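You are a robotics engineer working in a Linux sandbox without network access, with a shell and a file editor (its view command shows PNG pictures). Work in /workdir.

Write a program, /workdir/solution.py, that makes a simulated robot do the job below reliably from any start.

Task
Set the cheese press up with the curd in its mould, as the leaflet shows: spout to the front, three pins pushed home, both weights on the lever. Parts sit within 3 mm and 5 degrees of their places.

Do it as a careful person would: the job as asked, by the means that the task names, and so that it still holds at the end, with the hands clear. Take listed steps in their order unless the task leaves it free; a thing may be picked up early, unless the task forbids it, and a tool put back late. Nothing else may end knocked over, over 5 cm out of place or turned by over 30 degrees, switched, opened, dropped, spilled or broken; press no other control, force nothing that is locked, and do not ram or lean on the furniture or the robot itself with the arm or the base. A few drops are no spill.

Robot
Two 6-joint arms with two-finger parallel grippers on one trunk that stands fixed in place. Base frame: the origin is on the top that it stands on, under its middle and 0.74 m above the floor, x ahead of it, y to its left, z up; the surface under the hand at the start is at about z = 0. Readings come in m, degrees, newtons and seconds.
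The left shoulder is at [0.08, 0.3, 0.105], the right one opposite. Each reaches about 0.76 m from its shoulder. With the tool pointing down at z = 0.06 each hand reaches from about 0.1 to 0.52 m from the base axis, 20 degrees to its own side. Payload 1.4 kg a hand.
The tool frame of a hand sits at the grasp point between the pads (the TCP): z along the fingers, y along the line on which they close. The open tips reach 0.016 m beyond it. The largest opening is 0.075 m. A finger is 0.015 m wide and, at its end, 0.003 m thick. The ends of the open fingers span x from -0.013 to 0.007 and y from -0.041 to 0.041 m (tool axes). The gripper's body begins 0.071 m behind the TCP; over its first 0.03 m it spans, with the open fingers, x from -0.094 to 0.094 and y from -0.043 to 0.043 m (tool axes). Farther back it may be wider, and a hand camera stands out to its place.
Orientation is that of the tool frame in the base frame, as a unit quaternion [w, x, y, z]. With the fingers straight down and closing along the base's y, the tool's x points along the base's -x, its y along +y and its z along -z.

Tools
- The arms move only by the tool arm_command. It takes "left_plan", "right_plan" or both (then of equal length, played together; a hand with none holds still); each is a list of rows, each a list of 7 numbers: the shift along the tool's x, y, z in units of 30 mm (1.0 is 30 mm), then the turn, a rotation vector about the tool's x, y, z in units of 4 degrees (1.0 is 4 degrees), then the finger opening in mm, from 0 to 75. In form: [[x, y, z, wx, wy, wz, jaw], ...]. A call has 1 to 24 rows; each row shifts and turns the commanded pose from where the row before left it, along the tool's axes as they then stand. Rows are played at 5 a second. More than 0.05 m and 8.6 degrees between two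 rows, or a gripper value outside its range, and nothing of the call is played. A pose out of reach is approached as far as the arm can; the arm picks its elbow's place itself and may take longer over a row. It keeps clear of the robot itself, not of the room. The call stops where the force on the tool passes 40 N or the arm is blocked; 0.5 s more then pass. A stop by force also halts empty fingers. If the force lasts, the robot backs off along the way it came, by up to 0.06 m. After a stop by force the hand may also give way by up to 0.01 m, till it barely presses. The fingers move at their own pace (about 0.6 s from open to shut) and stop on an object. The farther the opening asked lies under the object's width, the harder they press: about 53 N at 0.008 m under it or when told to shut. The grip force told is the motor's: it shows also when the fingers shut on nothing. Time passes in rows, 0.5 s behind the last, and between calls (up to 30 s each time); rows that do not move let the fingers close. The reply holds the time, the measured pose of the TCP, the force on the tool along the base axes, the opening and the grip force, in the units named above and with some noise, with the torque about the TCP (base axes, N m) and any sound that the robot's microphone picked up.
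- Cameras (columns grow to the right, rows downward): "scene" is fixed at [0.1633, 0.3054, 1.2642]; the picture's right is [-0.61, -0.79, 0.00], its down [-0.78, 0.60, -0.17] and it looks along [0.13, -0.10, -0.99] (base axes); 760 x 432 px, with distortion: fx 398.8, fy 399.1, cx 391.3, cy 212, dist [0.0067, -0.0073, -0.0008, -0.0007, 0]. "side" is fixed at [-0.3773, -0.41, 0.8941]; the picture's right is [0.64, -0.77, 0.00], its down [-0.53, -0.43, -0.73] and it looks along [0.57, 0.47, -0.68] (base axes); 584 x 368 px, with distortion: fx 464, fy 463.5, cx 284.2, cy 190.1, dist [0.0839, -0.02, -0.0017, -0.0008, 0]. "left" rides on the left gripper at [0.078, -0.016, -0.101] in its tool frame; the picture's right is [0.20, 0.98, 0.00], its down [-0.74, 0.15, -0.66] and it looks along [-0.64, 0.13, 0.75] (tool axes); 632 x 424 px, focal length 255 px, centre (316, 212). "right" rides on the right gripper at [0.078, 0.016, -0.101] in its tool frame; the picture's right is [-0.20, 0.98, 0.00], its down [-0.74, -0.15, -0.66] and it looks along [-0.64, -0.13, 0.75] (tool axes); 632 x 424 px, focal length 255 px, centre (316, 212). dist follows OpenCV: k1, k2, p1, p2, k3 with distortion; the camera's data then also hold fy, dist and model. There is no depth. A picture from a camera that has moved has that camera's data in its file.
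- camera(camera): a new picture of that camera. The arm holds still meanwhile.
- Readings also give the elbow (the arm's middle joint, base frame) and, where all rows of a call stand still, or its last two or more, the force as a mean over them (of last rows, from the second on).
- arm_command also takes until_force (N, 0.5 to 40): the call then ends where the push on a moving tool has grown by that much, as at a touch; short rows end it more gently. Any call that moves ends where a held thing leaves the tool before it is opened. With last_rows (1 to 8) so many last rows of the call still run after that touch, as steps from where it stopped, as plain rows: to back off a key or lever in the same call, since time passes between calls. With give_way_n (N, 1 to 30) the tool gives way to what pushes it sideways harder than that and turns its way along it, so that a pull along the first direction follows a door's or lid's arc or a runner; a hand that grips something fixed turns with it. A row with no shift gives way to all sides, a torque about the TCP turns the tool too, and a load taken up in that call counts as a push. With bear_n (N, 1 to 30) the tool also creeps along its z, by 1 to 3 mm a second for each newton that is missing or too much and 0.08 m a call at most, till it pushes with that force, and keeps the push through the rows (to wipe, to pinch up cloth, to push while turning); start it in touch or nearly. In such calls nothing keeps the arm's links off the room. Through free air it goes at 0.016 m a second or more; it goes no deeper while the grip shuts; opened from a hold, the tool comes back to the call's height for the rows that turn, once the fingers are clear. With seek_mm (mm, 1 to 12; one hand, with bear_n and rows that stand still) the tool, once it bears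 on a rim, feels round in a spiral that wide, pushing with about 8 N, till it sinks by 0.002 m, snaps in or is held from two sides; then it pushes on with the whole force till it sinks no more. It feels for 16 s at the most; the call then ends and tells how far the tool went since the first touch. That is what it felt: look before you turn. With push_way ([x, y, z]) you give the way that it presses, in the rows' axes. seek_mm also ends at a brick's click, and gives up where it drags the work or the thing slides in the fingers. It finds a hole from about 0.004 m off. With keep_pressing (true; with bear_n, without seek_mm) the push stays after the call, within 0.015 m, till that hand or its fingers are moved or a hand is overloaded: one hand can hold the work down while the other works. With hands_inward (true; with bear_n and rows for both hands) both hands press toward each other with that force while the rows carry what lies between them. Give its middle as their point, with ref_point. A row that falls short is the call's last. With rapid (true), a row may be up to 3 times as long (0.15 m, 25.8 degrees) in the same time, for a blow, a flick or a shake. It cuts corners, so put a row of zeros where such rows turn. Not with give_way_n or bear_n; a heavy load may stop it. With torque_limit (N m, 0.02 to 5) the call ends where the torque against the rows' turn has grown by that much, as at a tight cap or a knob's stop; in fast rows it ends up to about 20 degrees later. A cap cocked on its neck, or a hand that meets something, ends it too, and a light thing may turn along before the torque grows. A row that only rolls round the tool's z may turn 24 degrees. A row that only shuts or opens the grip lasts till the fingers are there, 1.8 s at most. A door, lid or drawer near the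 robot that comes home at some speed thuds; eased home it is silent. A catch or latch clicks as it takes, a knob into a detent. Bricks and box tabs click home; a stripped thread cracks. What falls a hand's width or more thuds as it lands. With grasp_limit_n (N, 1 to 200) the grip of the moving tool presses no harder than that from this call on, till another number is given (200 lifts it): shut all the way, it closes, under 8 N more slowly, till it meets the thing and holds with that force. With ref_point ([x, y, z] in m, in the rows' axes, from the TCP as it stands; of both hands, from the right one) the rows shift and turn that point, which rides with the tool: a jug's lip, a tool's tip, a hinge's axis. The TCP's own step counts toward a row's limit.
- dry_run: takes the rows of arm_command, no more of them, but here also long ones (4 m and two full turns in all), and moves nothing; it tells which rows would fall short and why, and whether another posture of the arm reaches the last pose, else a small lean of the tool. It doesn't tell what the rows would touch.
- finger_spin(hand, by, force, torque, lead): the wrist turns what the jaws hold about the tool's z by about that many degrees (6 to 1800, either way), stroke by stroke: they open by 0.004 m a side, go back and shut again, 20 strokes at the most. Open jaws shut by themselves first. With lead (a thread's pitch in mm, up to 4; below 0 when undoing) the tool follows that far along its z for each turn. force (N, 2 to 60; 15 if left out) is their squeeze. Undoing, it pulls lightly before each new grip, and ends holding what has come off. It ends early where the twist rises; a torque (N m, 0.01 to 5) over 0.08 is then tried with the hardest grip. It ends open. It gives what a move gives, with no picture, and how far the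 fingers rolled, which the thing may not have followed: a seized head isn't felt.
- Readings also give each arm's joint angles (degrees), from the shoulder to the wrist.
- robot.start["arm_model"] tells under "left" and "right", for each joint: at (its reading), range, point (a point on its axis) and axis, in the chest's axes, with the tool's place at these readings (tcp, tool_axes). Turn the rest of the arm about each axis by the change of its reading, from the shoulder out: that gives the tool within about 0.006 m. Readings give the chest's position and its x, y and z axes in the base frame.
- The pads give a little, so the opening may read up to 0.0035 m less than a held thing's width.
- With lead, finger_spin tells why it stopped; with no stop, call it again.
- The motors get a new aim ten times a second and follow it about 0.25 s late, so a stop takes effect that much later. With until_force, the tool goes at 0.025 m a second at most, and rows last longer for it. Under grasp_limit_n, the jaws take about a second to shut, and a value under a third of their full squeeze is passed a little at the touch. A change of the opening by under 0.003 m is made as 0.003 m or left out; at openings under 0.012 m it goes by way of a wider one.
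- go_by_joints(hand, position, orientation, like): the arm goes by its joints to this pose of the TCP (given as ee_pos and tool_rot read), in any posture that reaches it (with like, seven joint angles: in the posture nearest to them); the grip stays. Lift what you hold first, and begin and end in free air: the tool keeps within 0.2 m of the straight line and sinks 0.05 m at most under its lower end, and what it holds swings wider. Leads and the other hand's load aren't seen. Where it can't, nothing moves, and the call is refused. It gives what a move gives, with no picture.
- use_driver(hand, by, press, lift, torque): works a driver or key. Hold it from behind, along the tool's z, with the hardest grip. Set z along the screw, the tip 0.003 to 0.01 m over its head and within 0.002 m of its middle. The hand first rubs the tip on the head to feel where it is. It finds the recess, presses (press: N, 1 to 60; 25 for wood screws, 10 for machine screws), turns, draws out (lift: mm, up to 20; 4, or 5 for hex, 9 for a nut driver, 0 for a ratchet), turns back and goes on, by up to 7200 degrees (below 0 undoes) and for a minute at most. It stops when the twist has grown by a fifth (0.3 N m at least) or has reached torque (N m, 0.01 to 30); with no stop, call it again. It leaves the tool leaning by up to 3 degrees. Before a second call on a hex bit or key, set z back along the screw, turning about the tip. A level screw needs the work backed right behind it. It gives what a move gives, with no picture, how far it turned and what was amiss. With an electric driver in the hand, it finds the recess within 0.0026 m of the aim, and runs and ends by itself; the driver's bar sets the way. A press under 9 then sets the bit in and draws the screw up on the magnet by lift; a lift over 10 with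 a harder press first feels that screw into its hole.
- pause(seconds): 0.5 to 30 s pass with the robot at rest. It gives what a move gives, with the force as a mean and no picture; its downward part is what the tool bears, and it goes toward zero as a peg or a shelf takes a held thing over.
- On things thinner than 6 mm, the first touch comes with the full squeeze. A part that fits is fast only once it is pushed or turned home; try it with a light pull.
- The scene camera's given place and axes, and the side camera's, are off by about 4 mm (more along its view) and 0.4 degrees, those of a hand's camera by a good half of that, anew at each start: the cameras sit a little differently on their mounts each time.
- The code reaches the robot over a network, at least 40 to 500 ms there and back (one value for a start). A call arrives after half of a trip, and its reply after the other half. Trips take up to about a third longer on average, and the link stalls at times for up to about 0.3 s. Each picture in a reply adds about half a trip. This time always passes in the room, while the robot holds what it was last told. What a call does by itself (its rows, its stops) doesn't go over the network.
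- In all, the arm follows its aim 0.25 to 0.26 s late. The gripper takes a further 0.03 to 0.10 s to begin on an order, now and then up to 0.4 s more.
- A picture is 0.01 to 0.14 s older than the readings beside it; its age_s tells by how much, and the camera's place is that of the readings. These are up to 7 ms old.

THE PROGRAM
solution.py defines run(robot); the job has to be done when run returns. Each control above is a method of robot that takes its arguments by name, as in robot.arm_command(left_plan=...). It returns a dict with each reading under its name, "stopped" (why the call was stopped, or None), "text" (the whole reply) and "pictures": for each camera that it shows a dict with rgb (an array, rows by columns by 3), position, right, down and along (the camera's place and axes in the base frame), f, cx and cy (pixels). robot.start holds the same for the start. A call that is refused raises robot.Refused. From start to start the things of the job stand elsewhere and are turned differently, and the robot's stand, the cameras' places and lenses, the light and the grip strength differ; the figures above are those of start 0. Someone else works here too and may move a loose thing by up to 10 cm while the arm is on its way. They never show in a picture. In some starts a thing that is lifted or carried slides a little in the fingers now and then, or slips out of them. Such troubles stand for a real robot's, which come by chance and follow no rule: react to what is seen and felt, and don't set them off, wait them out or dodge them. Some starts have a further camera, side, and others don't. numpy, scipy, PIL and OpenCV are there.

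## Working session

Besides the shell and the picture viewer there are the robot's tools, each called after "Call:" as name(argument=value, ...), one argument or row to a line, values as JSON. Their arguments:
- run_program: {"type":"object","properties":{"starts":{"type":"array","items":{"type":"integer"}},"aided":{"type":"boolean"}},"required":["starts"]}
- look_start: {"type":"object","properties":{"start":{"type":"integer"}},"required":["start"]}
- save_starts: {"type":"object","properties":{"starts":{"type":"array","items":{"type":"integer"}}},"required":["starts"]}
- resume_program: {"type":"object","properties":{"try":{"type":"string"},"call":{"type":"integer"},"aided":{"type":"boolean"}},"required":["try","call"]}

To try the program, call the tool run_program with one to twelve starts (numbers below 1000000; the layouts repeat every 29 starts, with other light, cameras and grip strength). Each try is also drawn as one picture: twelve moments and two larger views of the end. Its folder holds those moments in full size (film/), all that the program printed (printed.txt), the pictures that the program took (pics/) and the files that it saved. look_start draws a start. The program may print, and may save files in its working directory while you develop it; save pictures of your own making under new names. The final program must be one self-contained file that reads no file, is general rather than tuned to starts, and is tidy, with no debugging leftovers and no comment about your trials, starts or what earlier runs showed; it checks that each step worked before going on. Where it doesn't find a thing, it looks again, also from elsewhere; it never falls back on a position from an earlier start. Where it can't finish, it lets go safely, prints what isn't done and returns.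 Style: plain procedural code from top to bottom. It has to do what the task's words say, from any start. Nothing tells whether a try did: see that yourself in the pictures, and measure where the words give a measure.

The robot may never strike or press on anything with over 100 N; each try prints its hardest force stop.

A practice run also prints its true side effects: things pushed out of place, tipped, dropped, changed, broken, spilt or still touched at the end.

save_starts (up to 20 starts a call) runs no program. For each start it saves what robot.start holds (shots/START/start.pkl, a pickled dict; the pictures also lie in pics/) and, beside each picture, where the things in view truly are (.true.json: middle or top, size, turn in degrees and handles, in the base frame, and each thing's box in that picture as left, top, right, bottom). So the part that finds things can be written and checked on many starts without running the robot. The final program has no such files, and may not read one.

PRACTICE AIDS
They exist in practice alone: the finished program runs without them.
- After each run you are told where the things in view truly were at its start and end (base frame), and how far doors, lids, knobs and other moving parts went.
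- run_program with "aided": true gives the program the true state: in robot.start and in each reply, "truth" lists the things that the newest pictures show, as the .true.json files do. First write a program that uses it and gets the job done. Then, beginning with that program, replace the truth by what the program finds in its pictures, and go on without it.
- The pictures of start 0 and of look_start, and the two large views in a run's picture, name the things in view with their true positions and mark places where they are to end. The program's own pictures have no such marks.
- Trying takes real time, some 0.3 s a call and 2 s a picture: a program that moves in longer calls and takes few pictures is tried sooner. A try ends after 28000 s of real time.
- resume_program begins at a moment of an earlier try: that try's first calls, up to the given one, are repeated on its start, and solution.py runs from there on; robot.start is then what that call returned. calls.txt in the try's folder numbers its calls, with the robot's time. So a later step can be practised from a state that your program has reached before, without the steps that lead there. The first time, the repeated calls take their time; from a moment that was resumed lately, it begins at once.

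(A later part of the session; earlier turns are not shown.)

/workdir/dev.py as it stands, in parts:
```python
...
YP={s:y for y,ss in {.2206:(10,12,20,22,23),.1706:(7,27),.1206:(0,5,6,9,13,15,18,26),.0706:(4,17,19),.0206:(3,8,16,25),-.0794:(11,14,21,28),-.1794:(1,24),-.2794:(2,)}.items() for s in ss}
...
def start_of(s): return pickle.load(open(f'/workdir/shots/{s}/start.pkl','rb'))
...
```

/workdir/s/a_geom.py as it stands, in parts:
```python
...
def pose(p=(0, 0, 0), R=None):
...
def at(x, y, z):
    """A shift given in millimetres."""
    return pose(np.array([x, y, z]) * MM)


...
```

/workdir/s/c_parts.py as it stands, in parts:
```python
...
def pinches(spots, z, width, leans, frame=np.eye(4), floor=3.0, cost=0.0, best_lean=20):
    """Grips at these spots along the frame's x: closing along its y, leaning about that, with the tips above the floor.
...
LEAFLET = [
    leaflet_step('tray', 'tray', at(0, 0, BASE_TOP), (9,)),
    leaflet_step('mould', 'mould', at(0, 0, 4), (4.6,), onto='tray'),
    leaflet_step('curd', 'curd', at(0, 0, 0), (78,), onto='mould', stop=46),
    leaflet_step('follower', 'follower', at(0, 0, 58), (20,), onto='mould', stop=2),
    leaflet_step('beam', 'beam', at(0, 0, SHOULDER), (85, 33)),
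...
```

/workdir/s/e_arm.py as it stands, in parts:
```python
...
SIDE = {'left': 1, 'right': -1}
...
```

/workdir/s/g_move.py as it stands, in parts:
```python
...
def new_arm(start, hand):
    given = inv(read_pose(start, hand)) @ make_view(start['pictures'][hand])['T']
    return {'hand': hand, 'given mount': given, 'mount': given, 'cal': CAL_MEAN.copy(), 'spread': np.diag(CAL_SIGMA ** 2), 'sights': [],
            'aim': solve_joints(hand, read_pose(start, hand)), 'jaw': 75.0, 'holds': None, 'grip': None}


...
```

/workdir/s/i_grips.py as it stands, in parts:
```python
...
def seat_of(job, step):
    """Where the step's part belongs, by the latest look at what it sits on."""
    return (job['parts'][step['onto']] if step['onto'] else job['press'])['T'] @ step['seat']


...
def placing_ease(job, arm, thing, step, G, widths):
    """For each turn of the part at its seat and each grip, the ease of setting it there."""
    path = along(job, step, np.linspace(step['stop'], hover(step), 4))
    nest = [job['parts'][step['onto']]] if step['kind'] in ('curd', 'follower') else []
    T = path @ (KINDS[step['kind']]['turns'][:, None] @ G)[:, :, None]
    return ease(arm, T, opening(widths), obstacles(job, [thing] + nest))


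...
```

```bash
cd /workdir && cat s/i_grips.py s/j_hands.py
```

```text
# ---------------------------------------------------------------- choosing grips

def opening(width):
    return np.minimum(np.maximum(width + 14, 18), 75)


def hand_balls(arm, G, jaw):
    """The balls of the hand alone, with the tool at G."""
    q = np.array([0.0, 0, 90, 60, 90, 0])
    P, r = arm_balls(arm, q, jaw)
    keep = np.r_[:len(r) - LINKS, len(r) - 4:len(r)]
    return place(G @ inv(true_frames(arm, q)[6]), P[keep]), r[keep]


def own_grips(arm, sort):
    """Which of a sort's grips keep the hand off the thing itself."""
    K = KINDS[sort]
    fits = np.zeros(len(K['grips']), bool)
    for width in np.unique(K['widths']):
        same = K['widths'] == width
        d = distances(*hand_balls(arm, K['grips'][same], opening(width)), K['shape']['blocks'])
        fits[same] = (d[:, FINGERS:].min(1) > 4 * MM) & ((d[:, :FINGERS].min(1) > 2 * MM) | (width < 5))
    return np.flatnonzero(fits)


def seat_of(job, step):
    """Where the step's part belongs, by the latest look at what it sits on."""
    return (job['parts'][step['onto']] if step['onto'] else job['press'])['T'] @ step['seat']


def along(job, step, mm):
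    """The part's pose so far before its seat."""
    base = (job['parts'][step['onto']] if step['onto'] else job['press'])['T']
    lift = 2.5 * (step['kind'] == 'lever')
    return base @ pose((np.multiply.outer(mm, step['way']) + lift * UP) * MM) @ step['seat']


def hover(step):
    return step['entries'][0] + 7


def placing_ease(job, arm, thing, step, G, widths):
    """For each turn of the part at its seat and each grip, the ease of setting it there."""
    path = along(job, step, np.linspace(step['stop'], hover(step), 4))
    nest = [job['parts'][step['onto']]] if step['kind'] in ('curd', 'follower') else []
    T = path @ (KINDS[step['kind']]['turns'][:, None] @ G)[:, :, None]
    return ease(arm, T, opening(widths), obstacles(job, [thing] + nest))


def approach(thing, T, airborne=False):
    """Tool poses from the grip T back to where the fingers are clear of the thing: upward, or in the air backward."""
    if airborne:
        return T[..., None, :, :] @ pose(np.outer((0, 0.025, 0.055), -UP))
    return pose(np.outer((0, 0.025, 0.055), UP)) @ T[..., None, :, :]


def grip_table(job, thing, step):
    """For each arm: the grips it can use, their ease at the seat, and their best turn and ease where the thing lies."""
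    K, table = KINDS[step['kind']], {}
    for hand, arm in job['arms'].items():
        g = own_grips(arm, step['kind'])
        there = placing_ease(job, arm, thing, step, K['grips'][g], K['widths'][g]).max(0)
        G = K['turns'][:, None] @ K['grips'][g]
        here = ease(arm, approach(thing, thing['T'] @ G), opening(K['widths'][g]), obstacles(job, [thing]))
        table[hand] = {'G': G, 'width': K['widths'][g], 'cost': K['costs'][g], 'there': there, 'here': here.max(0), 'turn': here.argmax(0)}
    return table


def good_grips(options, most=24):
    """The grips that serve best at the seat, in each of the thing's turns."""
    worth = options['there'] - 0.5 * options['cost']
    best = [g for g in np.argsort(-worth)[:max(most // len(options['G']), 3) * 3:1] if options['there'][g] > 0.15]
    turns = len(options['G'])
    return options['G'][:, best].reshape(-1, 4, 4), np.tile(options['width'][best], turns), np.tile(worth[best], turns)


def table_stop(job, arm, thing, G, width, table):
    """A free spot on the table where a thing held by G can be laid down and taken up again for its seat."""
    K, rng = KINDS[thing['kind']], np.random.default_rng(2)
    X = pose(rng.uniform((0.14, -0.55, 0), (0.52, 0.55, 0), (2500, 3))) @ rz(rng.uniform(0, 360, 2500)) @ K['rest']
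    blocks = obstacles(job, [thing])
    X = X[distances(place(X, K['balls'][:, :3]), K['balls'][:, 3], blocks).min(1) > 22 * MM][:500]
    first = ease(arm, approach(thing, X @ G), opening(width), blocks)
    best = {'worth': -1}
    for i in np.argsort(0.3 * np.linalg.norm(X[:, :3, 3] - thing['T'][:3, 3], axis=1) - first)[:60]:
        for hand, options in table.items():
            G2, widths, worth = good_grips(options)
            if len(G2) and first[i] > best['worth']:
                second = np.minimum(ease(job['arms'][hand], approach(thing, X[i] @ G2), opening(widths), blocks), worth)
                best = max(best, {'worth': min(first[i], second.max()), 'T': X[i], 'taker': None}, key=lambda b: b['worth'])
        if best['worth'] > 0.7:
            break
    return best


def air_stop(job, arm, thing, G, width, table):
    """A pose in the air where the other hand can take a thing held by G for its seat."""
    taker, rng = other(job, arm), np.random.default_rng(3)
    G2, widths, worth = good_grips(table[taker['hand']])
    X = pose(rng.uniform((0.2, -0.15, 0.12), (0.5, 0.15, 0.34), (1500, 3))) @ rz(rng.uniform(0, 360, 1500)) @ ry(rng.uniform(-50, 50, 1500))
    K, blocks = KINDS[thing['kind']], obstacles(job, [thing])
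    X = X[distances(place(X, K['balls'][:, :3]), K['balls'][:, 3], blocks).min(1) >= 35 * MM]
    first = ease(arm, approach(thing, X @ G, True), opening(width), blocks)
    X, first = X[first > 0.5], first[first > 0.5]
    P, r = hand_balls(arm, G, opening(width))
    best = {'worth': -1}
    for g in np.argsort(-worth) if len(X) else ():
        P2, r2 = hand_balls(taker, G2[g], opening(widths[g]))
        between = (np.linalg.norm(P[:, None] - P2, axis=2) - r[:, None] - r2).min()
        bound = min(worth[g], (between - 30 * MM) / (30 * MM))
        if bound <= max(best['worth'], 0):
            continue
        second = np.minimum(ease(taker, approach(thing, X @ G2[g], True), opening(widths[g]), blocks), first)
        for i in np.argsort(-second)[:8]:
            if min(second[i], bound) > max(best['worth'], 0):
                (A, a), (B, b) = (arm_balls(who, joints_for(who, X[i] @ grip), 40) for who, grip in ((arm, G), (taker, G2[g])))
                between = (np.linalg.norm(A[:, None] - B, axis=2) - a[:, None] - b).min()
                found = {'worth': min(second[i], bound, (between - 30 * MM) / (30 * MM)), 'T': X[i], 'taker': taker, 'G': G2[g], 'width': widths[g]}
                best = max(best, found, key=lambda b: b['worth'])
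    return best


def best_stop(job, arm, thing, G, width, table):
    """Where a thing that is held by G should change its grip."""
    stop = table_stop(job, arm, thing, G, width, table)
    if stop['worth'] < 0.35 and thing['kind'] in ('beam', 'lever'):
        stop = max(stop, air_stop(job, arm, thing, G, width, table), key=lambda s: s['worth'])
    return stop


def choose_grip(job, thing, step):
    """The arm and grip to take a thing with: for its seat if that is easy enough, else for a stop on the way."""
    table, choices = grip_table(job, thing, step), []
    for hand, o in table.items():
        for g in np.flatnonzero(o['here'] > 0):
            choices.append({'arm': job['arms'][hand], 'G': o['G'][o['turn'][g], g], 'width': o['width'][g], 'lift': o['here'][g] - 0.5 * o['cost'][g],
                            'direct': min(o['here'][g], o['there'][g]), 'worth': min(o['here'][g], o['there'][g]) * 0.8 + 0.1 * (o['here'][g] + o['there'][g]) - 0.5 * o['cost'][g]})
    if not choices:
        raise Setback('no grip on the ' + thing['kind'])
    direct = max(choices, key=lambda c: c['worth'] + 9 * (c['direct'] > 0.3) + 9 * (c['direct'] > 0))
    if direct['direct'] > 0.3:
        return direct
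    best, order = dict(direct, worth=direct['direct'] + 0.15 * (direct['direct'] > 0)), sorted(choices, key=lambda c: -c['lift'])
    for choice in order[:2] + order[2:120:9]:
        if choice['lift'] > best['worth']:
            stop = best_stop(job, choice['arm'], thing, choice['G'], choice['width'], table)
            best = max(best, dict(choice, worth=min(stop['worth'], choice['lift']), stop=stop), key=lambda c: c['worth'])
        if best['worth'] > 0.55:
            break
    return best if best['worth'] > 0 else order[0]


# ---------------------------------------------------------------- taking, passing on and letting go

PARK = np.array([-110.0, -10, 100, 60, 90, 0])


def park(job, arm):
    if np.abs(arm['q'] - PARK).max() > 5:
        travel(job, arm, PARK)


def in_tool_axes(arm, basis):
    return np.kron(np.eye(2), tool(arm)[:3, :3]) @ basis


def look_in_hand(job, arm, view, wide=False):
    """Measures how the held thing sits in the fingers."""
    thing, T = arm['holds'], tool(arm)
    if arm['gap'] < arm['shut'] - 4 or arm['gap'] < 0.4:
        raise Setback('the %s has slipped out of the fingers' % thing['kind'])
    fit, P = measure(job, thing, [view], in_tool_axes(arm, loose((1.5, 0.7, 1.5), (1, 2, 1))), (7, 4, 3), T[:3, 3])
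    if wide or fit['share'] < 0.75:
        fit, P = max((fit, P), measure(job, thing, [view], in_tool_axes(arm, loose((5, 1, 5), (2.5, 7, 2.5))), (30, 12, 5, 3), T[:3, 3]), key=lambda m: m[0]['count'])
    log('in hand', fit['share'], fit['count'], arm['gap'], offset(inv(T) @ P @ inv(arm['grip']), np.eye(4)) * SHOW)
    snap(job, view, [(thing, P)])
    if fit['share'] < 0.4:
        raise Setback('the %s is not in the fingers as it was taken' % thing['kind'])
    arm['grip'] = inv(T) @ P


def withdraw(job, arm):
    """Draws the open fingers straight off what they held, by the easiest way."""
    T = tool(arm)
    ways = unit([UP, -T[:3, 2], UP - T[:3, 2], -T[:3, 2] * (1, 1, 0) + 0.4 * UP])
    paths = pose(ways[:, None] * np.array([0.004, 0.012, 0.025, 0.04])[:, None]) @ T
    q = joints_for(arm, paths)
    room = clearance(arm, np.nan_to_num(q), arm['gap'], obstacles(job) + arm_blocks(other(job, arm)))
    able = np.minimum.accumulate(joint_room(q) > 0, 1)
    worth = np.where(able, np.minimum(room, 15 * MM) + 20 * MM + 3 * np.minimum(room - 5 * MM, 0), 0).sum(1)
    best = np.argmax(worth)
    if able[best, 0]:
        glide(job, arm, paths[best, able[best].sum() - 1])


def let_go(job, arm):
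    thing = arm['holds']
    thing['T'] = pose_of(job, thing)
    set_jaw(job, arm, opening(arm['width']))
    arm['holds'] = None
    if other(job, arm)['holds'] is not thing:
        thing['state'] = 'loose'
    withdraw(job, arm)


def take(job, arm, thing, G, width, view, airborne=False):
    """From the start of its approach, closes the hand on a thing."""
    basis = loose(2, 1.5) if airborne else loose((2, 2, 1.5), (0.3, 0.3, 1.5))
    path = approach(thing, thing['T'] @ G, airborne)
    glide(job, arm, path[2])
    near = nudged(path[0], offset(path[1], path[0]) * 0.2)
    if glide(job, arm, near, until_force=9)['stopped']:
        glide(job, arm, path[2])
        raise Setback('the fingers met something on the way to the ' + thing['kind'])
    fit, T = measure(job, thing, [view, hand_view(job, arm)], basis, (7, 4, 3))
    log('near', fit['share'], fit['count'], offset(T, thing['T']) * SHOW)
    if fit['share'] < 0.5:
        glide(job, arm, path[2])
        raise Setback('the %s is no longer where it was seen' % thing['kind'])
    thing['T'] = T
    home_in(job, arm, T @ G, 0.8 * MM, 3)
    grip = inv(tool(arm)) @ T
    reply = set_jaw(job, arm, 0, grasp_limit_n=KINDS[thing['kind']]['squeeze'])
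    log('shut', arm['gap'], reply[arm['hand'] + '_finger_force'], offset(tool(arm), T @ G) * SHOW)
    if not width - 4.5 - 8 * (thing['kind'] == 'curd') < arm['gap'] < width + 3.5 or arm['gap'] < 0.4:
        set_jaw(job, arm, opening(width))
        withdraw(job, arm)
        raise Setback('the fingers did not close on the %s as meant' % thing['kind'])
    centred = inv(G)
    centred[[0, 2], 3] += place(grip @ G, np.zeros(3))[[0, 2]]
    arm.update(holds=thing, grip=centred, width=width, shut=arm['gap'])
    thing['state'] = 'held'


def fetch(job, thing, step):
    """Picks a loose thing up; gives the arm that holds it."""
    for _ in range(4):
        choice = choose_grip(job, thing, step)
        arm, G, planned = choice['arm'], choice['G'], thing['T']
        log('grip', thing['kind'], arm['hand'], choice['worth'], 'stop' in choice, np.degrees(np.arccos(-G[2, 2])), G[:3, 3] * 1e3)
        park(job, other(job, arm))
        arm['jaw'] = opening(choice['width'])
        travel(job, arm, joints_for(arm, approach(thing, planned @ G)[2]))
        view = hand_view(job, arm)
        relocate(job, thing, view)
        distance, angle = apart(thing['T'], planned)
        if distance < 12 * MM and angle < 7:
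            break
    else:
        raise Setback('the %s keeps moving' % thing['kind'])
    take(job, arm, thing, G, choice['width'], view)
    glide(job, arm, at(0, 0, 45) @ tool(arm))
    look_in_hand(job, arm, hand_view(job, arm), True)
    return arm


def lay_down(job, arm, T):
    """Sets the held thing down on the table at T."""
    travel(job, arm, joints_for(arm, at(0, 0, 35) @ T @ inv(arm['grip'])))
    look_in_hand(job, arm, hand_view(job, arm))
    home_in(job, arm, at(0, 0, 5) @ T @ inv(arm['grip']), 1 * MM, 2)
    glide(job, arm, at(0, 0, -1) @ T @ inv(arm['grip']), 0.002, until_force=5)
    thing = arm['holds']
    let_go(job, arm)
    thing['T'] = T


def hand_over(job, arm, stop):
    """The other hand takes the held thing in the air; gives that arm."""
    thing, taker = arm['holds'], stop['taker']
    park(job, taker)
    travel(job, arm, joints_for(arm, stop['T'] @ inv(arm['grip'])))
    look_in_hand(job, arm, hand_view(job, arm))
    thing['T'] = pose_of(job, thing)
    taker['jaw'] = opening(stop['width']) + 8
    travel(job, taker, joints_for(taker, approach(thing, thing['T'] @ stop['G'], True)[2]))
    view = hand_view(job, taker)
    fit, thing['T'] = measure(job, thing, [view], loose(4, 1.5), (16, 7, 4, 3))
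    if fit['share'] < 0.5:
        raise Setback('the %s hand does not see the %s that it is to take over' % (taker['hand'], thing['kind']))
    arm['grip'] = inv(tool(arm)) @ thing['T']
    take(job, taker, thing, stop['G'], stop['width'], view, True)
    let_go(job, arm)
    park(job, arm)
    look_in_hand(job, taker, hand_view(job, taker), True)
    return taker


def seat_turn(job, arm, step):
    """The ease with which the arm can set the part it holds, and the part's best turn for that."""
    there = placing_ease(job, arm, arm['holds'], step, inv(arm['grip'])[None], arm['width'])[:, 0]
    return there.max(), KINDS[step['kind']]['turns'][np.argmax(there)]


def bring(job, thing, step):
    """Gets a thing into a hand that can set it in its seat; gives that arm."""
    arm = next((arm for arm in job['arms'].values() if arm['holds'] is thing), None)
    for _ in range(4):
        arm = arm or fetch(job, thing, step)
        there = seat_turn(job, arm, step)[0]
        if there > 0.2:
            return arm
        stop = best_stop(job, arm, thing, inv(arm['grip']), arm['width'], grip_table(job, thing, step))
        log('stop', there, stop['worth'], stop.get('taker') is not None)
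        if there > 0 and there + 0.15 > stop['worth']:
            return arm
        if stop['worth'] <= 0:
            break
        arm = hand_over(job, arm, stop) if stop['taker'] else lay_down(job, arm, stop['T'])
    raise Setback('no arm can bring the %s to its seat' % thing['kind'])
```

```bash
cd /workdir && cat s/k_seat.py dbg.py x0.py x1.py lg.sh vs.py ed.py dev.py
```

```text
# ---------------------------------------------------------------- setting a part in its seat

def look_at_seat(job, arm, step):
    """One picture measures the arm against the press, the part in the hand, and the part that it goes onto."""
    view = hand_view(job, arm)
    sight(job, arm, view)
    look_in_hand(job, arm, view)
    if step['onto']:
        base = job['parts'][step['onto']]
        if base['kind'] == 'lever':
            fit, T = measure(job, base, [view], loose((0.5, 0.5, 0.5), (1.5, 0.7, 0.7)), (7, 4, 3), place(base['T'], MM * np.array([0, PIVOT_Y, PIVOT_Z])))
        else:
            fit, T = measure(job, base, [view], loose(1.5, (0.1, 0.1, 1)), (7, 4, 3))
        log('onto', fit['share'], fit['count'], offset(T, base['T']) * SHOW)
        snap(job, view, [(base, T)])
        if fit['share'] > 0.5:
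            base['T'] = T


def seat_errors(job, arm, step):
    """How far (mm) the held part is before its seat, and how far its farthest point is off the way there."""
    P, seat = pose_of(job, arm['holds']), along(job, step, 0) @ arm['turn']
    way = unit(along(job, step, 1)[:3, 3] - seat[:3, 3])
    points = KINDS[step['kind']]['balls'][:, :3] * ((1, 1, 1) if len(KINDS[step['kind']]['turns']) < 3 else UP)
    errors = (place(P, points) - place(seat, points)) / MM
    return (P[:3, 3] - seat[:3, 3]) @ way / MM, np.linalg.norm(errors - np.outer(errors @ way, way), axis=1).max()


def tool_goal(job, arm, step, mm):
    return along(job, step, mm) @ arm['turn'] @ inv(arm['grip'])


def line_up(job, arm, step, mm, within):
    """Corrects and looks until the part is seen to stand in line with its seat. Play in the joints shows only in pictures."""
    for _ in range(5):
        home_in(job, arm, tool_goal(job, arm, step, mm), 0.4 * MM, 3)
        look_at_seat(job, arm, step)
        depth, aside = seat_errors(job, arm, step)
        log('line up', depth, aside, offset(tool(arm), tool_goal(job, arm, step, depth)) * SHOW)
        if aside < within:
            break
    arm['slack'] = arm['aim'] - joints_for(arm, tool_goal(job, arm, step, depth))


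def feed(job, arm, step, end, lag=2.2):
    """Moves the part along its way to so many millimetres before the seat. Tells whether it followed."""
    depth = seat_errors(job, arm, step)[0]
    for mark in np.linspace(depth, end, int(abs(depth - end) / 12) + 2)[1:]:
        reply = play(job, arm, paced(arm['hand'], np.array([arm['aim'], joints_for(arm, tool_goal(job, arm, step, mark)) + arm['slack']]), 0.004))
        depth, aside = seat_errors(job, arm, step)
        log('feed', mark, depth, aside, offset(tool(arm), tool_goal(job, arm, step, depth)) * SHOW, arm['force'], reply['stopped'])
        if reply['stopped'] or depth > max(mark, step['stop']) + lag:
            return False
    return True


def enter(job, arm, step, entry):
    """Gets the part through an opening on its way."""
    for attempt in range(4):
        line_up(job, arm, step, entry + 2.5, (1.3 if step['kind'] == 'tray' else 0.6) * 0.8 ** attempt)
        if feed(job, arm, step, max(entry - 5, step['stop'] - 1.5)):
            return
        snap(job, hand_view(job, arm), [(arm['holds'], pose_of(job, arm['holds']))])
        feed(job, arm, step, entry + 3)
    raise Setback('the %s does not go in' % step['name'])


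def set_part(job, arm, step):
    thing = arm['holds']
    arm['turn'] = seat_turn(job, arm, step)[1]
    travel(job, arm, joints_for(arm, tool_goal(job, arm, step, hover(step))))
    look_at_seat(job, arm, step)
    for entry in step['entries']:
        if entry != step['entries'][0]:
            feed(job, arm, step, entry + 3)
        enter(job, arm, step, entry)
    if not feed(job, arm, step, step['stop'] - 1.5):
        log('short')
    if step['push']:
        for mark in (-3, -6, -9):
            feed(job, arm, step, mark)
        feed(job, arm, step, seat_errors(job, arm, step)[0])
    if step['kind'] == 'lever':
        glide(job, arm, at(0, 0, -3.5) @ tool(arm), 0.003)
    let_go(job, arm)
    thing.update(T=seat_of(job, step) @ arm['turn'], state='set')
    job['parts'][step['name']] = thing
    view = hand_view(job, arm)
    sight(job, arm, view)
    fit, T = measure(job, thing, [view], loose(2, 2), (12, 5, 3))
    log('seated', step['name'], fit['share'], fit['count'], offset(T, thing['T']) * SHOW)
    snap(job, view, [(thing, T)])
    if fit['share'] > 0.5 and thing['kind'] == 'lever':
        thing['T'] = T


import pickle
np.set_printoptions(precision=2,suppress=True,linewidth=200)
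SHOW=np.array([1e3,1e3,1e3,57.3,57.3,57.3])
LOG=open('log.txt','w') if 'dev' not in globals().get('MODE','') else None
def log(*a):
    s=' '.join(('%.2f'%x if isinstance(x,float) else '['+' '.join('%.1f'%y for y in x.ravel())+']' if isinstance(x,np.ndarray) else str(x)) for x in a)
    print(s,file=LOG,flush=True)
SNAPS=[]
def snap(job,view,items):
    SNAPS.append(1); d={k:v for k,v in view.items() if k!='lab'}
    d['rgb']=(cv2.cvtColor(view['lab'],cv2.COLOR_Lab2RGB)*255).astype(np.uint8) if 'rgb' not in view else view['rgb']
    pickle.dump((d,[(t['kind'],T) for t,T in items],[(t['kind'],pose_of(job,t)) for t in job['things'] if t['T'] is not None and not any(t is u for u,_ in items)]),open('snap%03d.pkl'%len(SNAPS),'wb')); log('   snap',len(SNAPS))
_make_view=make_view
def make_view(p): return dict(_make_view(p),rgb=p['rgb'])
_route=route
def route(job,arm,goal,m):
    p=_route(job,arm,goal,m)
    if LOG: pickle.dump(({k:v for k,v in job.items() if k!='robot'},arm['hand'],goal,p),open('route.pkl','wb'))
    return p
def true_things(tr):
    out=[]
    for t in tr:
        n=t['name']; k=n if n in KINDS else n.split()[-1]
        if k not in KINDS: continue
        c=np.array(t['centre']);c[2]=t['foot_top_z'][0]; a=t['yaw']
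        T=pose(t['centre'])@rz(a+90) if k=='pin' else pose(c)@rz(a+90)@at(13,0,0) if k=='tray' else pose(c)@rz(a+90)
        out.append({'kind':k,'T':T,'state':'loose'})
    return out
def setup(robot,hands=('left','right')):
    st=robot.start
    job={'robot':robot,'arms':{h:new_arm(st,h) for h in SIDE}}; note(job,st)
    job['things']=true_things(st['truth']); job['parts']={}
    yp=[t for t in st['truth'] if t['name']=='plunger stand'][0]['centre'][1]-0.0144
    job['press']={'kind':'press','T':pose((0.358,yp,0)),'state':'fixed'}; job['things'].append(job['press'])
    job['fixtures']=block(-70,30,-50,50,0,900,50)['blocks']+block(790,900,-2000,2000,0,2000)['blocks']
    for t in st['truth']:
        if 'leaflet' in t['name']: job['fixtures']+=shifted(block(-210,210,-97,97,0,265),pose(t['centre'][:2]+[0])@rz(t['yaw']))['blocks']
    for h,s in SIDE.items():
        arm=job['arms'][h]
        v=placed(arm,make_view(st['pictures'][h])); seat_camera(arm,v); sight(job,arm,placed(arm,v))
        travel(job,arm,PARK)
    for h in hands:
        arm=job['arms'][h]; calibrate(job,arm); log(arm['cal']); travel(job,arm,PARK)
    return job
def relocate(job,thing,view):
    fit,T=measure(job,thing,[view],loose((6,6,1.5),(.3,.3,4)),(20,8,4,3)); log('found',fit['share'],fit['count'],offset(T,thing['T'])*SHOW); snap(job,view,[(thing,T)])
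    if fit['share']<0.4: raise Setback('not found')
    thing['T']=T
def run(robot):
    job=setup(robot)
    for step in LEAFLET:
        log('=====',step['name']); cs=[]
        for th in job['things']:
            if th['kind']==step['kind'] and th['state']=='loose':
                try: cs.append((choose_grip(job,th,step)['worth'],th))
                except Setback: pass
        th=max(cs,key=lambda c:c[0])[1]
        try: set_part(job,bring(job,th,step),step)
        except Setback as e: log('SETBACK',e); print('SETBACK',e); return
    for a in job['arms'].values(): park(job,a)
#!/bin/sh
# lg.sh run [from-step] : compact log
cat /workdir/runs/$1*/log.txt | sed -n "/===== ${2:-}/,\$p" | tr '\n' '|' | sed 's/|   snap / #/g' | tr '|' '\n'
# view snaps: python3 vs.py out run scale cols n1 n2 ...  (crops round the fitted thing)
exec(open('dev.py').read())
def load_snap(run,n):
    d,items,others=pickle.load(open(glob.glob(f'/workdir/runs/{run}*/snap{n:03d}.pkl')[0],'rb'))
    d['lab']=cv2.cvtColor(cv2.GaussianBlur(d['rgb'].astype(np.float32)/255,(0,0),0.6),cv2.COLOR_RGB2Lab); return d,items,others
def tile(v,items,others,size=420,pad=25,flip=True,bare=False):
    forms=[shifted(KINDS[k]['shape'],T) for k,T in items]; bl=[p for k,T in others for p in shifted(KINDS[k]['shape'],T)['solids']]
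    Y=place(inv(v['T']),np.vstack([f['edges'][:,:3] for f in forms])); uv=pixels(v,Y[Y[:,2]>0.02]); H,W=v['rgb'].shape[:2]
    uv=np.clip(uv,0,(W,H)); c=(uv.max(0)+uv.min(0))/2; r=max(min((uv.max(0)-uv.min(0)).max()/2+pad,H/2),20); c=np.clip(c,r,np.array([W,H])-r); s=size/(2*r)
    M=np.array([[s,0,(r-c[0])*s],[0,s,(r-c[1])*s]]); im=cv2.warpAffine((255*(v['rgb'][...,::-1]/255.)**0.7).astype(np.uint8),M,(size,size),flags=cv2.INTER_CUBIC)
    for f in forms if not bare else ():
        pr=probe(v,v['T'],f,bl+v['fingers'],3)
        if pr is None: continue
        w,p=nearest_edges(pr,np.zeros(len(pr['X'])),1.0); good=(abs(w)<1)&(p>0.15)
        for q,g in zip(pr['uv'],good): cv2.circle(im,tuple(((q*s+M[:,2])*16).astype(int)),20,(0,255,0) if g else (0,0,255),-1,cv2.LINE_AA,4)
    return im[::-1,::-1].copy() if flip and not v['dist'].any() else im
def sheet(out,ims,cols):
    while len(ims)%cols: ims.append(np.zeros_like(ims[0]))
    cv2.imwrite(out,np.vstack([np.hstack(ims[i:i+cols]) for i in range(0,len(ims),cols)]))
if __name__=='__main__':
    out,run,size,cols=sys.argv[1],sys.argv[2],int(sys.argv[3]),int(sys.argv[4]); ims=[]
    for n in sys.argv[5:]:
        im=tile(*load_snap(run,int(n.strip('b'))),size,bare='b' in n); cv2.putText(im,n,(4,18),0,0.6,(0,255,255),2); ims.append(im)
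    sheet(out,ims,cols)
def sub(p,old,new,n=1):
    p='/workdir/'+p; t=open(p).read(); assert t.count(old)>=1,(p,old[:60]); assert n==0 or t.count(old)==n,(p,t.count(old),old[:60]); open(p,'w').write(t.replace(old,new))
def func(p,name,new):
    import re
    p='/workdir/'+p; t=open(p).read(); a=t.index('def '+name+'('); m=re.search(r'\n\n\n(?=\S)|\n\n*\Z',t[a:]); open(p,'w').write(t[:a]+new.strip('\n')+t[a+m.start():])
MODE='dev'
import glob,pickle,json,time,sys,os
for f in sorted(glob.glob('/workdir/s/*.py')): exec(compile(open(f).read(),f,'exec'))
np.set_printoptions(precision=3,suppress=True,linewidth=170)
def load_truth(s):
    d={}
    for c in('scene','side','left','right'):
        p=f'/workdir/shots/{s}/pics/000_{c}.true.json'
        if os.path.exists(p):
            tr=json.load(open(p)); tr=tr if isinstance(tr,list) else tr['things']
            for t in tr: d[(t['name'],tuple(t['centre']))]=t
    return list(d.values())
def true_things(tr):
    out=[]
    for t in tr:
        n=t['name']; k=n if n in KINDS else n.split()[-1]
        if k not in KINDS: continue
        c=np.array(t['centre']);c[2]=t['foot_top_z'][0]; a=t['yaw']
        T=pose(t['centre'])@rz(a+90) if k=='pin' else pose(c)@rz(a+90)@at(13,0,0) if k=='tray' else pose(c)@rz(a+90)
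        out.append({'kind':k,'T':T,'state':'loose'})
    return out
YP={s:y for y,ss in {.2206:(10,12,20,22,23),.1706:(7,27),.1206:(0,5,6,9,13,15,18,26),.0706:(4,17,19),.0206:(3,8,16,25),-.0794:(11,14,21,28),-.1794:(1,24),-.2794:(2,)}.items() for s in ss}
def draw(view,forms,rgb,s=2,im=None,col=(0,255,0),blockers=()):
    if im is None: im=cv2.resize((255*(rgb[...,::-1]/255.)**0.7).astype(np.uint8),None,fx=s,fy=s,interpolation=cv2.INTER_CUBIC)
    for f in forms:
        pr=probe(view,view['T'],f,list(blockers)+view['fingers'],2)
        if pr is None: continue
        for p in pr['uv']: cv2.circle(im,tuple(((p+0.5)*s*16-8).astype(int)),int(16*max(1,s/3)),col,-1,cv2.LINE_AA,4)
    return im
def rpose(r,h):
    w,x,y,z=r[h+'_tool_rot']; return pose(r[h+'_ee_pos'],Rotation.from_quat([x,y,z,w]).as_matrix())
def start_of(s): return pickle.load(open(f'/workdir/shots/{s}/start.pkl','rb'))
exec(open('/workdir/dbg.py').read())
```

```bash
cd /workdir && export OMP_NUM_THREADS=1 && cat p3.py && cat > p4.py <<'E'
exec(open('dev.py').read())
def fake(yp):
    st=start_of(0); job={'arms':{h:new_arm(st,h) for h in SIDE},'things':[],'parts':{},'fixtures':[]}
    job['press']={'kind':'press','T':pose((0.358,yp,0)),'state':'fixed'}; job['things'].append(job['press']); return job
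for yp in sorted(set(YP.values())):
    job=fake(yp); print('yp',yp)
    for step in LEAFLET:
        if step['kind']=='pin':
            leans=np.arange(10,61,5); G=np.array([g[0] for g in pinches([0],0,16,leans,at(-25,0,0),-5.5)])
            print('  ',step['name'].ljust(10),*[(h[0],np.round(placing_ease(job,a,None,step,G,np.full(len(G),16.))[0]*10).clip(0).astype(int)) for h,a in job['arms'].items()])
        th={'kind':step['kind'],'T':seat_of(job,step),'state':'set'}; job['things'].append(th); job['parts'][step['name']]=th
E
python3 p4.py | sed 's/array//g'
```

```text
exec(open('dev.py').read())
def sim_job(s,rng=None):
    tr=load_truth(s); job={'things':true_things(tr),'parts':{}}
    job['press']={'kind':'press','T':pose((0.358,YP[s],0)),'state':'fixed'}; job['things'].append(job['press'])
    job['fixtures']=block(-70,30,-50,50,0,900,50)['blocks']+block(790,900,-2000,2000,0,2000)['blocks']
    for t in tr:
        if 'leaflet' in t['name']: job['fixtures']+=shifted(block(-210,210,-97,97,0,265),pose(t['centre'][:2]+[0])@rz(t['yaw']))['blocks']
    job['arms']={h:{'hand':h,'cal':CAL_MEAN+(0 if rng is None else rng.normal(size=21)*CAL_SIGMA*0.8)} for h in SIDE}
    return job
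if __name__=='__main__':
  for s in map(int,sys.argv[1:]):
    job=sim_job(s); out=f'{s} yp{YP[s]:.2f}:'; t0=time.time()
    for step in LEAFLET:
        cs=[]
        for th in job['things']:
            if th['kind']==step['kind'] and th['state']=='loose':
                try: cs.append((choose_grip(job,th,step),th))
                except Setback as e: pass
        if not cs: out+=f' {step["name"]} NONE'; th=[t for t in job['things'] if t['kind']==step['kind'] and t['state']=='loose'][0]
        else:
            c,th=max(cs,key=lambda c:c[0]['worth'])
            out+=f' {step["kind"][:4]} {c["arm"]["hand"][0]}{c["worth"]:.1f}'+('' if 'stop' not in c else '*AIR' if c['stop'].get('taker') else '*TAB')
        th['T']=seat_of(job,step); th['state']='set'; job['parts'][step['name']]=th
    print(out,round(time.time()-t0),flush=True)
yp -0.2794
   left pin   ('l', ([0, 0, 0, 0, 0, 0, 0, 0, 0, 0, 3])) ('r', ([3, 3, 3, 3, 5, 8, 8, 9, 9, 9, 9]))
   right pin  ('l', ([0, 0, 0, 0, 0, 0, 0, 0, 0, 0, 0])) ('r', ([4, 5, 6, 7, 8, 8, 8, 7, 4, 4, 4]))
   lever pin  ('l', ([0, 0, 0, 0, 0, 0, 0, 0, 0, 0, 0])) ('r', ([ 0,  4,  6,  7,  8,  9,  9, 10, 10, 10, 10]))
yp -0.1794
   left pin   ('l', ([0, 0, 0, 2, 5, 8, 8, 9, 9, 9, 9])) ('r', ([2, 3, 3, 3, 5, 8, 8, 9, 9, 9, 9]))
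   right pin  ('l', ([0, 0, 0, 0, 0, 0, 0, 0, 0, 0, 0])) ('r', ([4, 5, 6, 7, 8, 8, 7, 0, 0, 0, 0]))
   lever pin  ('l', ([ 0,  0,  0,  0,  0,  0,  3,  7, 10, 10, 10])) ('r', ([ 0,  0,  5,  7,  8,  9,  9, 10, 10, 10, 10]))
yp -0.0794
   left pin   ('l', ([1, 2, 3, 3, 5, 8, 8, 9, 9, 9, 9])) ('r', ([0, 1, 2, 3, 5, 8, 8, 9, 9, 9, 9]))
   right pin  ('l', ([0, 0, 0, 0, 0, 0, 0, 0, 0, 0, 3])) ('r', ([4, 5, 6, 7, 8, 8, 8, 9, 9, 9, 9]))
   lever pin  ('l', ([ 0,  0,  0,  4,  8,  9,  9, 10, 10, 10, 10])) ('r', ([ 0,  0,  0,  0,  4,  8,  9, 10, 10, 10, 10]))
yp 0.0206
   left pin   ('l', ([3, 3, 3, 3, 5, 8, 8, 9, 9, 9, 9])) ('r', ([0, 0, 0, 0, 0, 0, 6, 9, 9, 9, 9]))
   right pin  ('l', ([0, 0, 0, 3, 7, 8, 8, 9, 9, 9, 9])) ('r', ([3, 5, 6, 7, 8, 8, 8, 9, 9, 9, 9]))
   lever pin  ('l', ([ 0,  3,  6,  7,  8,  9,  9, 10, 10, 10, 10])) ('r', ([ 0,  0,  0,  0,  0,  0,  0,  0,  0,  7, 10]))
yp 0.0706
   left pin   ('l', ([3, 3, 3, 3, 5, 8, 8, 9, 9, 9, 9])) ('r', ([0, 0, 0, 0, 0, 0, 0, 0, 0, 0, 6]))
   right pin  ('l', ([0, 2, 5, 7, 8, 8, 8, 9, 9, 9, 9])) ('r', ([3, 5, 6, 7, 8, 8, 8, 9, 9, 9, 9]))
   lever pin  ('l', ([ 0,  4,  6,  7,  8,  9,  9, 10, 10, 10, 10])) ('r', ([0, 0, 0, 0, 0, 0, 0, 0, 0, 0, 0]))
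yp 0.1206
   left pin   ('l', ([3, 3, 3, 3, 5, 8, 8, 9, 9, 9, 9])) ('r', ([0, 0, 0, 0, 0, 0, 0, 0, 0, 0, 0]))
   right pin  ('l', ([2, 4, 6, 7, 8, 8, 8, 9, 9, 9, 9])) ('r', ([0, 3, 6, 7, 8, 8, 8, 9, 9, 9, 9]))
   lever pin  ('l', ([ 0,  4,  6,  7,  8,  9,  9, 10, 10, 10, 10])) ('r', ([0, 0, 0, 0, 0, 0, 0, 0, 0, 0, 0]))
yp 0.1706
   left pin   ('l', ([3, 3, 3, 3, 5, 8, 8, 0, 0, 0, 0])) ('r', ([0, 0, 0, 0, 0, 0, 0, 0, 0, 0, 0]))
   right pin  ('l', ([3, 5, 6, 7, 8, 8, 8, 9, 9, 9, 9])) ('r', ([0, 0, 0, 5, 8, 8, 8, 9, 9, 9, 9]))
   lever pin  ('l', ([ 0,  4,  6,  7,  8,  9,  9, 10, 10, 10, 10])) ('r', ([0, 0, 0, 0, 0, 0, 0, 0, 0, 0, 0]))
yp 0.2206
   left pin   ('l', ([3, 3, 3, 3, 5, 8, 6, 0, 0, 0, 0])) ('r', ([0, 0, 0, 0, 0, 0, 0, 0, 0, 0, 0]))
   right pin  ('l', ([4, 5, 6, 7, 8, 8, 8, 9, 9, 9, 9])) ('r', ([0, 0, 0, 0, 0, 0, 6, 9, 9, 9, 9]))
   lever pin  ('l', ([ 0,  4,  6,  7,  8,  9,  9, 10, 10, 10,  8])) ('r', ([0, 0, 0, 0, 0, 0, 0, 0, 0, 0, 0]))
```

```bash
cd /workdir && cat fit.py g8.py && ./lg.sh 016 beam | grep -E "=====|in hand|found|seated|grip" | cut -c1-90 | awk '{print}' | head -70
```

```text
# dev tool: joint refinement of shape parameters. obs = list of dict(views,T,basis,blockers,arg)
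from scipy.spatial import cKDTree
def refine_params(build,P,sig,obs,iters=4,reach0=(10,5,3),minshare=0.4,verbose=True):
    names=list(sig); P=dict(P); P0=dict(P)
    for it in range(iters):
        H=np.diag([1/sig[n]**2 for n in names]); g=np.array([(P0[n]-P[n])/sig[n]**2 for n in names]); cache={}; sh=[];res=[]
        for o in obs:
            form=lambda PP,a: cache.setdefault((tuple(PP.values()),a),None) or cache.__setitem__((tuple(PP.values()),a),build(PP,a)) or cache[(tuple(PP.values()),a)]
            about=o.get('about',o['T'][:3,3]); args=o.get('args',[None]*len(o['views']))
            if len(set(args))==1:
                f=align(o['views'],shifted(form(P,args[0]),o['T']),o.get('blockers',[]),about,o['basis'],reach0)
            else: f=align(o['views'][:1],shifted(form(P,args[0]),o['T']),[],about,o['basis'],reach0)
            sh.append(f['share']); T=f['move']@o['T']; o['fit']=T; o['share']=f['share']
            if f['share']<minshare: continue
            z=np.linalg.lstsq(o['basis'],np.r_[place(f['move'],about)-about,rotvec(f['move'])],rcond=None)[0]
            Jp,Jz,R,W=[],[],[],[]
            for v,a in zip(o['views'],args):
                S=shifted(form(P,a),T); pr=probe(v,v['T'],S,o.get('blockers',[])+v['fingers'],5)
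                if not pr: continue
                where,power=nearest_edges(pr,np.zeros(len(pr['X'])),2.0)
                E0=S['edges']; X0=contour(E0,v['T'][:3,3])[0]; idx=cKDTree(X0).query(pr['X'])[1]
                cols=[]
                for n in names:
                    E1=shifted(form(dict(P,**{n:P[n]+0.01}),a),T)['edges']; X1=contour(E1,v['T'][:3,3])[0]
                    d,j=cKDTree(X1).query(X0[idx]); cols.append(np.sum((X1[j]-X0[idx])*pr['slope'],1)/0.01*(d<1e-4))
                Jp.append(np.array(cols).T); Jz.append(np.c_[pr['slope'],np.cross(pr['X']-about,pr['slope'])]@o['basis']); R.append(where); W.append(power/(1+(where/(2.5 if it<2 else 1.0))**2)**2*2)
            Jp,Jz,R,W=np.vstack(Jp),np.vstack(Jz),np.concatenate(R),np.concatenate(W); res.append(np.sqrt(np.sum(W*R*R)/W.sum()))
            A=(Jz.T*W)@Jz+np.eye(Jz.shape[1]); B=(Jp.T*W)@Jz; bz=Jz.T@(W*R)-z
            H+=(Jp.T*W)@Jp-B@np.linalg.solve(A,B.T); g+=Jp.T@(W*R)-B@np.linalg.solve(A,bz)
        d=np.linalg.solve(H,g)
        for n,x in zip(names,d): P[n]+=x
        if verbose: print(it,'share',np.round(np.median(sh),2),'used',len(res),'/',len(obs),'rms',np.round(np.mean(res),2))
    print({n:f'{P[n]:.2f}+-{s:.2f}' for n,s in zip(names,np.sqrt(np.diag(inv(H))))})
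    return P
exec(open('vs.py').read().split("if __name__")[0]); exec(open('fit.py').read())
def O(run,n,basis,**k):
    v,it,ot=load_snap(run,n); return dict(views=[v],T=it[0][1],basis=basis,blockers=[p for kk,T in ot for p in shifted(KINDS[kk]['shape'],T)['solids']],ot=ot,**k)
def show(kind,build,P,obs,size=350):
    out=[]
    for o in obs:
        KINDS[kind]['shape']=build(P,o.get('args',[0])[0]); out.append(tile(o['views'][0],[(kind,o['fit'])],o['ot'],size,10))
    print([round(float(o['share']),2) for o in obs]); return out
FLAT=loose((2,2,1.5),(.3,.3,1)); FREE=loose(2,2)
if __name__=='__main__':
    ims=[]
    b=lambda p,a: join(drum(p['r'],0,p['h'],GREEN,CREASE,p['c']),drum(p['rk'],9,p['hk'],GREEN,CREASE,p['ck']))
    obs=[O('014',22,FLAT),O('014',23,FREE),O('014',24,FREE),O('014',26,FREE),O('014',28,FLAT)]
    P=dict(r=29,h=10.7,c=1,rk=13.6,hk=34,ck=1); P=refine_params(b,P,dict(r=.1,h=1,c=1,rk=1,hk=.1,ck=1),obs,4,verbose=False); ims+=show('follower',b,P,obs)[:2]
    def b(p,a):
        return join(dict(drum(p['ro'],0,p['h'],PALE,OUTLINE,p['c']),solids=tube(29.7,33,0,78,PALE)['solids']),rim(p['ri'],p['h'],1,-1,PALE,CREASE,p['ci']))
    obs=[O(r,n,FLAT) for r,n in(('014',6),('012',6),('011',6),('012',13))]+[O('014',n,FREE) for n in(7,8,10)]
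    P=dict(ro=33,h=78,c=1,ri=29.7,ci=0.5); P=refine_params(b,P,dict(ro=.05,h=.3,c=1,ri=1,ci=1),obs,4,verbose=False); ims+=show('mould',b,P,obs)[3:5]
    def b(p,a):
        f=drum(p['r'],0,p['h'],PALE,CREASE,p['c'])
        if a: f=squashed(squashed(f,np.array(a),p['ky']/58),np.cross(UP,a),p['kx']/58); f['edges'][:,12]/=np.where(f['edges'][:,13]==FLANK,p['kx']/58,1)
        return f
    obs=[O('014',14,FLAT),O('012',14,FLAT)]
    for n in(15,16,18):
        o=O('014',n,loose(3,3)); a=o['T'][:3,:3].T@o['views'][0]['T'][:3,:3]@[0.98,0.15,0.13]; a[2]=0; o['args']=[tuple(unit(a))]; obs.append(o)
    P=dict(r=29,h=58,c=3,ky=52,kx=58); P=refine_params(b,P,dict(r=1,h=.5,c=2,ky=3,kx=3),obs,5,verbose=False); ims+=show('curd',b,P,obs)[:3:2]
    for n in(29,30):
        o=O('014',n,0); f=align(o['views'],shifted(KINDS['beam']['shape'],o['T']),o['blockers'],o['T'][:3,3],loose(3,2),(30,12,5,3)); print(f['share'],f['count'],offset(f['move']@o['T'],o['T'])*SHOW); ims.append(tile(o['views'][0],[('beam',f['move']@o['T'])],o['ot'],350))
    sheet('v/a.png',ims,4)
===== beam
grip beam right 0.76 False 40.00 [-0.0 -7.1 20.8]
found 0.96 110 [-1.2 0.8 0.6 0.3 0.0 0.2] #39
in hand 0.83 105 45.90 [-1.2 -0.0 -0.5 0.1 0.1 0.4] #40
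in hand 0.84 108 45.90 [-0.2 0.1 0.1 0.1 -0.1 -0.1] #41
in hand 0.87 111 45.90 [-0.0 0.0 0.1 0.1 -0.0 -0.1] #42
in hand 0.85 109 45.90 [0.0 -0.0 -0.0 0.0 -0.0 -0.0] #43
in hand 0.88 114 45.90 [0.0 -0.0 -0.0 -0.0 0.0 0.0] #44
in hand 0.87 111 45.90 [-0.0 -0.0 -0.0 -0.0 -0.0 0.0] #45
in hand 0.88 112 45.90 [0.0 0.0 0.0 -0.0 0.0 -0.0] #46
in hand 0.83 103 45.90 [0.0 -0.0 -0.1 0.0 -0.0 -0.1] #47
seated beam 0.96 93 [0.2 0.3 -0.4 0.2 0.1 -0.1] #48
===== left pin
grip pin right 0.66 False 45.00 [-32.8 0.0 10.8]
found 0.91 50 [0.2 -0.3 0.6 0.0 -0.0 0.2] #49
in hand 0.64 16 15.20 [-1.5 -0.5 -0.9 0.2 0.2 -0.2] #50
in hand 0.58 15 15.20 [-0.0 0.3 -0.0 -0.2 -0.7 0.1] #51
in hand 0.80 16 15.20 [-0.7 -0.5 1.9 -0.2 7.0 -1.0] #52
in hand 0.91 20 15.20 [-0.3 -0.1 0.5 -0.1 1.8 0.2] #53
in hand 0.86 19 15.20 [-0.4 0.0 0.2 -0.0 0.4 0.2] #54
in hand 0.85 17 15.20 [-0.3 -0.2 0.6 0.2 -0.7 -0.0] #55
in hand 0.86 19 15.20 [-0.1 0.0 0.1 -0.1 0.4 0.0] #56
in hand 0.90 18 15.20 [-0.0 0.1 0.2 -0.2 0.0 0.1] #57
in hand 0.90 19 15.20 [-0.0 -0.0 0.1 -0.1 -0.0 -0.0] #58
in hand 0.81 17 15.20 [-0.1 0.0 0.1 -0.0 0.0 0.0] #59
in hand 0.89 17 15.20 [0.0 0.0 0.4 -0.1 0.6 -0.1] #60
in hand 0.89 16 15.20 [-0.2 0.0 0.3 -0.0 0.1 -0.0] #61
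in hand 0.89 16 15.20 [-0.1 0.1 0.1 -0.1 0.5 -0.0] #63
in hand 0.94 17 15.20 [-0.1 -0.1 0.1 0.1 -0.3 0.0] #64
in hand 0.84 16 15.20 [-0.1 -0.0 0.2 0.0 -0.1 0.0] #65
in hand 0.94 17 15.20 [-0.1 -0.0 0.0 -0.0 -0.0 0.0] #66
in hand 0.84 16 15.20 [-0.1 -0.0 0.0 0.0 -0.3 -0.0] #67
in hand 0.90 18 14.90 [0.2 0.1 0.2 0.1 -0.5 0.0] #69
in hand 0.95 19 14.90 [-0.1 0.1 0.1 0.0 -0.0 0.1] #70
in hand 0.95 19 14.90 [-0.4 -0.2 0.1 0.3 0.2 0.2] #71
in hand 0.94 17 14.90 [-0.2 -0.0 0.6 0.3 -0.2 0.1] #72
in hand 0.95 19 14.90 [-0.1 -0.2 -0.0 0.1 -0.1 0.0] #73
in hand 0.93 14 15.20 [0.4 0.1 1.0 -0.0 0.3 -0.0] #75
in hand 0.94 17 15.20 [-0.3 -0.0 0.1 -0.0 0.3 0.1] #76
in hand 1.00 17 15.20 [-0.1 -0.1 0.1 0.1 -0.0 0.1] #77
in hand 0.94 17 15.20 [-0.1 0.1 0.2 -0.0 -0.1 0.0] #78
in hand 1.00 17 15.20 [-0.2 -0.1 0.1 0.0 0.0 0.1] #79
seated left pin 0.00 0 [0.0 0.0 0.0 0.0 0.0 0.0] #80
===== right pin
grip pin right 0.67 False 35.00 [-31.3 0.0 11.6]
found 1.00 62 [0.6 -0.2 0.2 0.0 0.1 0.3] #81
in hand 0.61 20 15.20 [-1.3 -0.4 -0.8 0.0 0.2 -0.4] #82
in hand 0.68 23 15.20 [0.2 0.3 0.6 0.2 -0.5 0.8] #83
in hand 0.69 22 15.20 [-0.2 0.1 -0.2 0.1 0.2 0.2] #84
in hand 0.68 21 15.20 [0.4 0.1 -0.7 -0.0 0.1 0.1] #85
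in hand 0.70 23 15.20 [0.2 -0.0 0.0 -0.0 -0.0 -0.1] #86
in hand 0.68 21 15.20 [-0.0 0.0 -0.1 -0.0 -0.1 -0.0] #87
in hand 0.69 22 15.20 [0.1 0.0 -0.0 0.0 0.1 -0.0] #89
in hand 0.71 22 15.20 [-0.1 0.0 -0.2 0.0 0.1 0.0] #90
in hand 0.73 24 15.20 [0.1 0.0 0.0 0.0 -0.1 -0.0] #91
in hand 0.69 22 15.20 [-0.0 0.0 0.0 0.0 0.0 -0.0] #92
in hand 0.71 22 15.20 [0.0 -0.0 -0.2 0.0 -0.0 -0.1] #93
in hand 0.75 21 15.20 [0.0 -0.0 0.0 0.0 -0.0 -0.0] #94
in hand 0.70 21 15.20 [-0.0 0.0 0.1 0.1 -0.5 0.2] #96
in hand 0.73 22 15.20 [-0.1 -0.0 0.3 0.0 -0.5 -0.3] #97
in hand 0.76 22 15.20 [-0.3 -0.0 0.4 0.1 -0.5 -0.1] #99
in hand 0.79 22 15.20 [0.1 -0.1 0.1 0.0 0.0 -0.1] #100
in hand 0.69 20 15.20 [-0.1 0.0 0.0 0.0 -0.1 0.0] #101
in hand 0.73 22 15.20 [0.0 0.0 -0.1 0.1 -0.3 0.1] #103
in hand 0.74 23 15.20 [0.2 -0.0 -0.1 -0.1 -0.5 -0.3] #104
in hand 0.69 20 15.20 [0.0 0.1 -0.1 -0.1 -0.1 0.1] #105
in hand 0.69 20 15.20 [-0.0 -0.1 -0.0 -0.0 0.1 -0.1] #106
in hand 0.76 22 15.20 [-0.0 0.1 -0.0 -0.1 -0.1 0.1] #107
seated right pin 0.50 15 [0.6 -0.2 0.9 0.2 0.5 -0.6] #108
===== plunger
```

```bash
cd /workdir && export OMP_NUM_THREADS=1 && python3 vs.py v/a.png 016 330 4 81b 82b 86b 108b 39b 48b 41b 48 && ./lg.sh 016 plunger | grep -E "=====|in hand|found|seated|grip|SETB" | cut -c1-90 | head -30
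```

```text
===== plunger
grip plunger left 1.00 False 30.00 [-3.9 3.9 73.4]
found 0.91 104 [0.2 -1.1 -1.5 -0.1 0.0 -0.1] #109
in hand 0.80 90 38.40 [0.7 0.1 -1.5 0.3 1.1 -0.2] #110
in hand 0.85 93 38.40 [0.8 -0.1 -0.6 0.1 0.7 -0.1] #111
in hand 0.85 93 38.40 [0.3 -0.1 -0.5 0.1 0.1 -0.0] #112
in hand 0.82 90 38.40 [-0.1 -0.0 -0.1 -0.0 0.0 0.0] #113
in hand 0.83 92 38.40 [0.2 -0.1 -0.2 -0.1 0.1 0.1] #114
in hand 0.81 90 38.40 [-0.1 -0.0 0.1 -0.0 -0.1 0.0] #115
seated plunger 0.12 9 [-1.2 -0.7 -0.7 0.2 -2.1 0.0] #116
===== lever
grip lever right 0.71 False 30.00 [-0.0 -5.5 20.5]
found 0.96 91 [-2.1 6.2 1.0 0.1 -0.0 0.4] #117
in hand 0.82 67 13.30 [-0.2 -0.1 0.3 -0.4 -0.0 -0.3] #118
in hand 0.76 62 13.30 [-0.1 -0.1 0.0 0.2 0.0 -0.1] #119
in hand 0.76 60 13.30 [-0.1 -0.1 -0.1 -0.1 -0.1 0.2] #120
in hand 0.82 64 13.30 [-0.2 -0.1 -0.4 -0.2 -0.6 0.1] #121
in hand 0.81 64 13.30 [-0.0 -0.0 -0.1 -0.1 -0.3 0.0] #122
in hand 0.83 67 13.30 [0.0 0.1 0.0 -0.1 -0.0 -0.0] #123
in hand 0.83 67 13.30 [0.0 -0.0 0.0 0.0 0.0 -0.0] #124
seated lever 0.46 37 [-4.0 0.6 0.3 0.5 -1.9 0.6] #125
===== lever pin
grip pin left 0.56 False 45.00 [-32.8 0.0 10.8]
found 1.00 53 [1.3 0.8 -0.2 0.0 0.0 0.5] #126
in hand 0.62 20 14.90 [0.2 0.6 0.3 -0.4 -0.1 -0.0] #127
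in hand 0.57 17 14.90 [-0.0 -0.0 0.3 -0.2 0.0 -0.1] #128
in hand 0.68 21 14.90 [0.0 -0.2 0.0 0.3 -0.0 0.2] #129
in hand 0.63 19 14.90 [-0.2 0.1 0.1 -0.1 -0.1 0.0] #130
in hand 0.63 26 14.90 [2.1 0.3 -2.4 -2.8 -13.1 -3.5] #131
in hand 0.49 21 14.90 [0.3 -0.1 -0.2 0.0 -0.6 -0.2] #132
```

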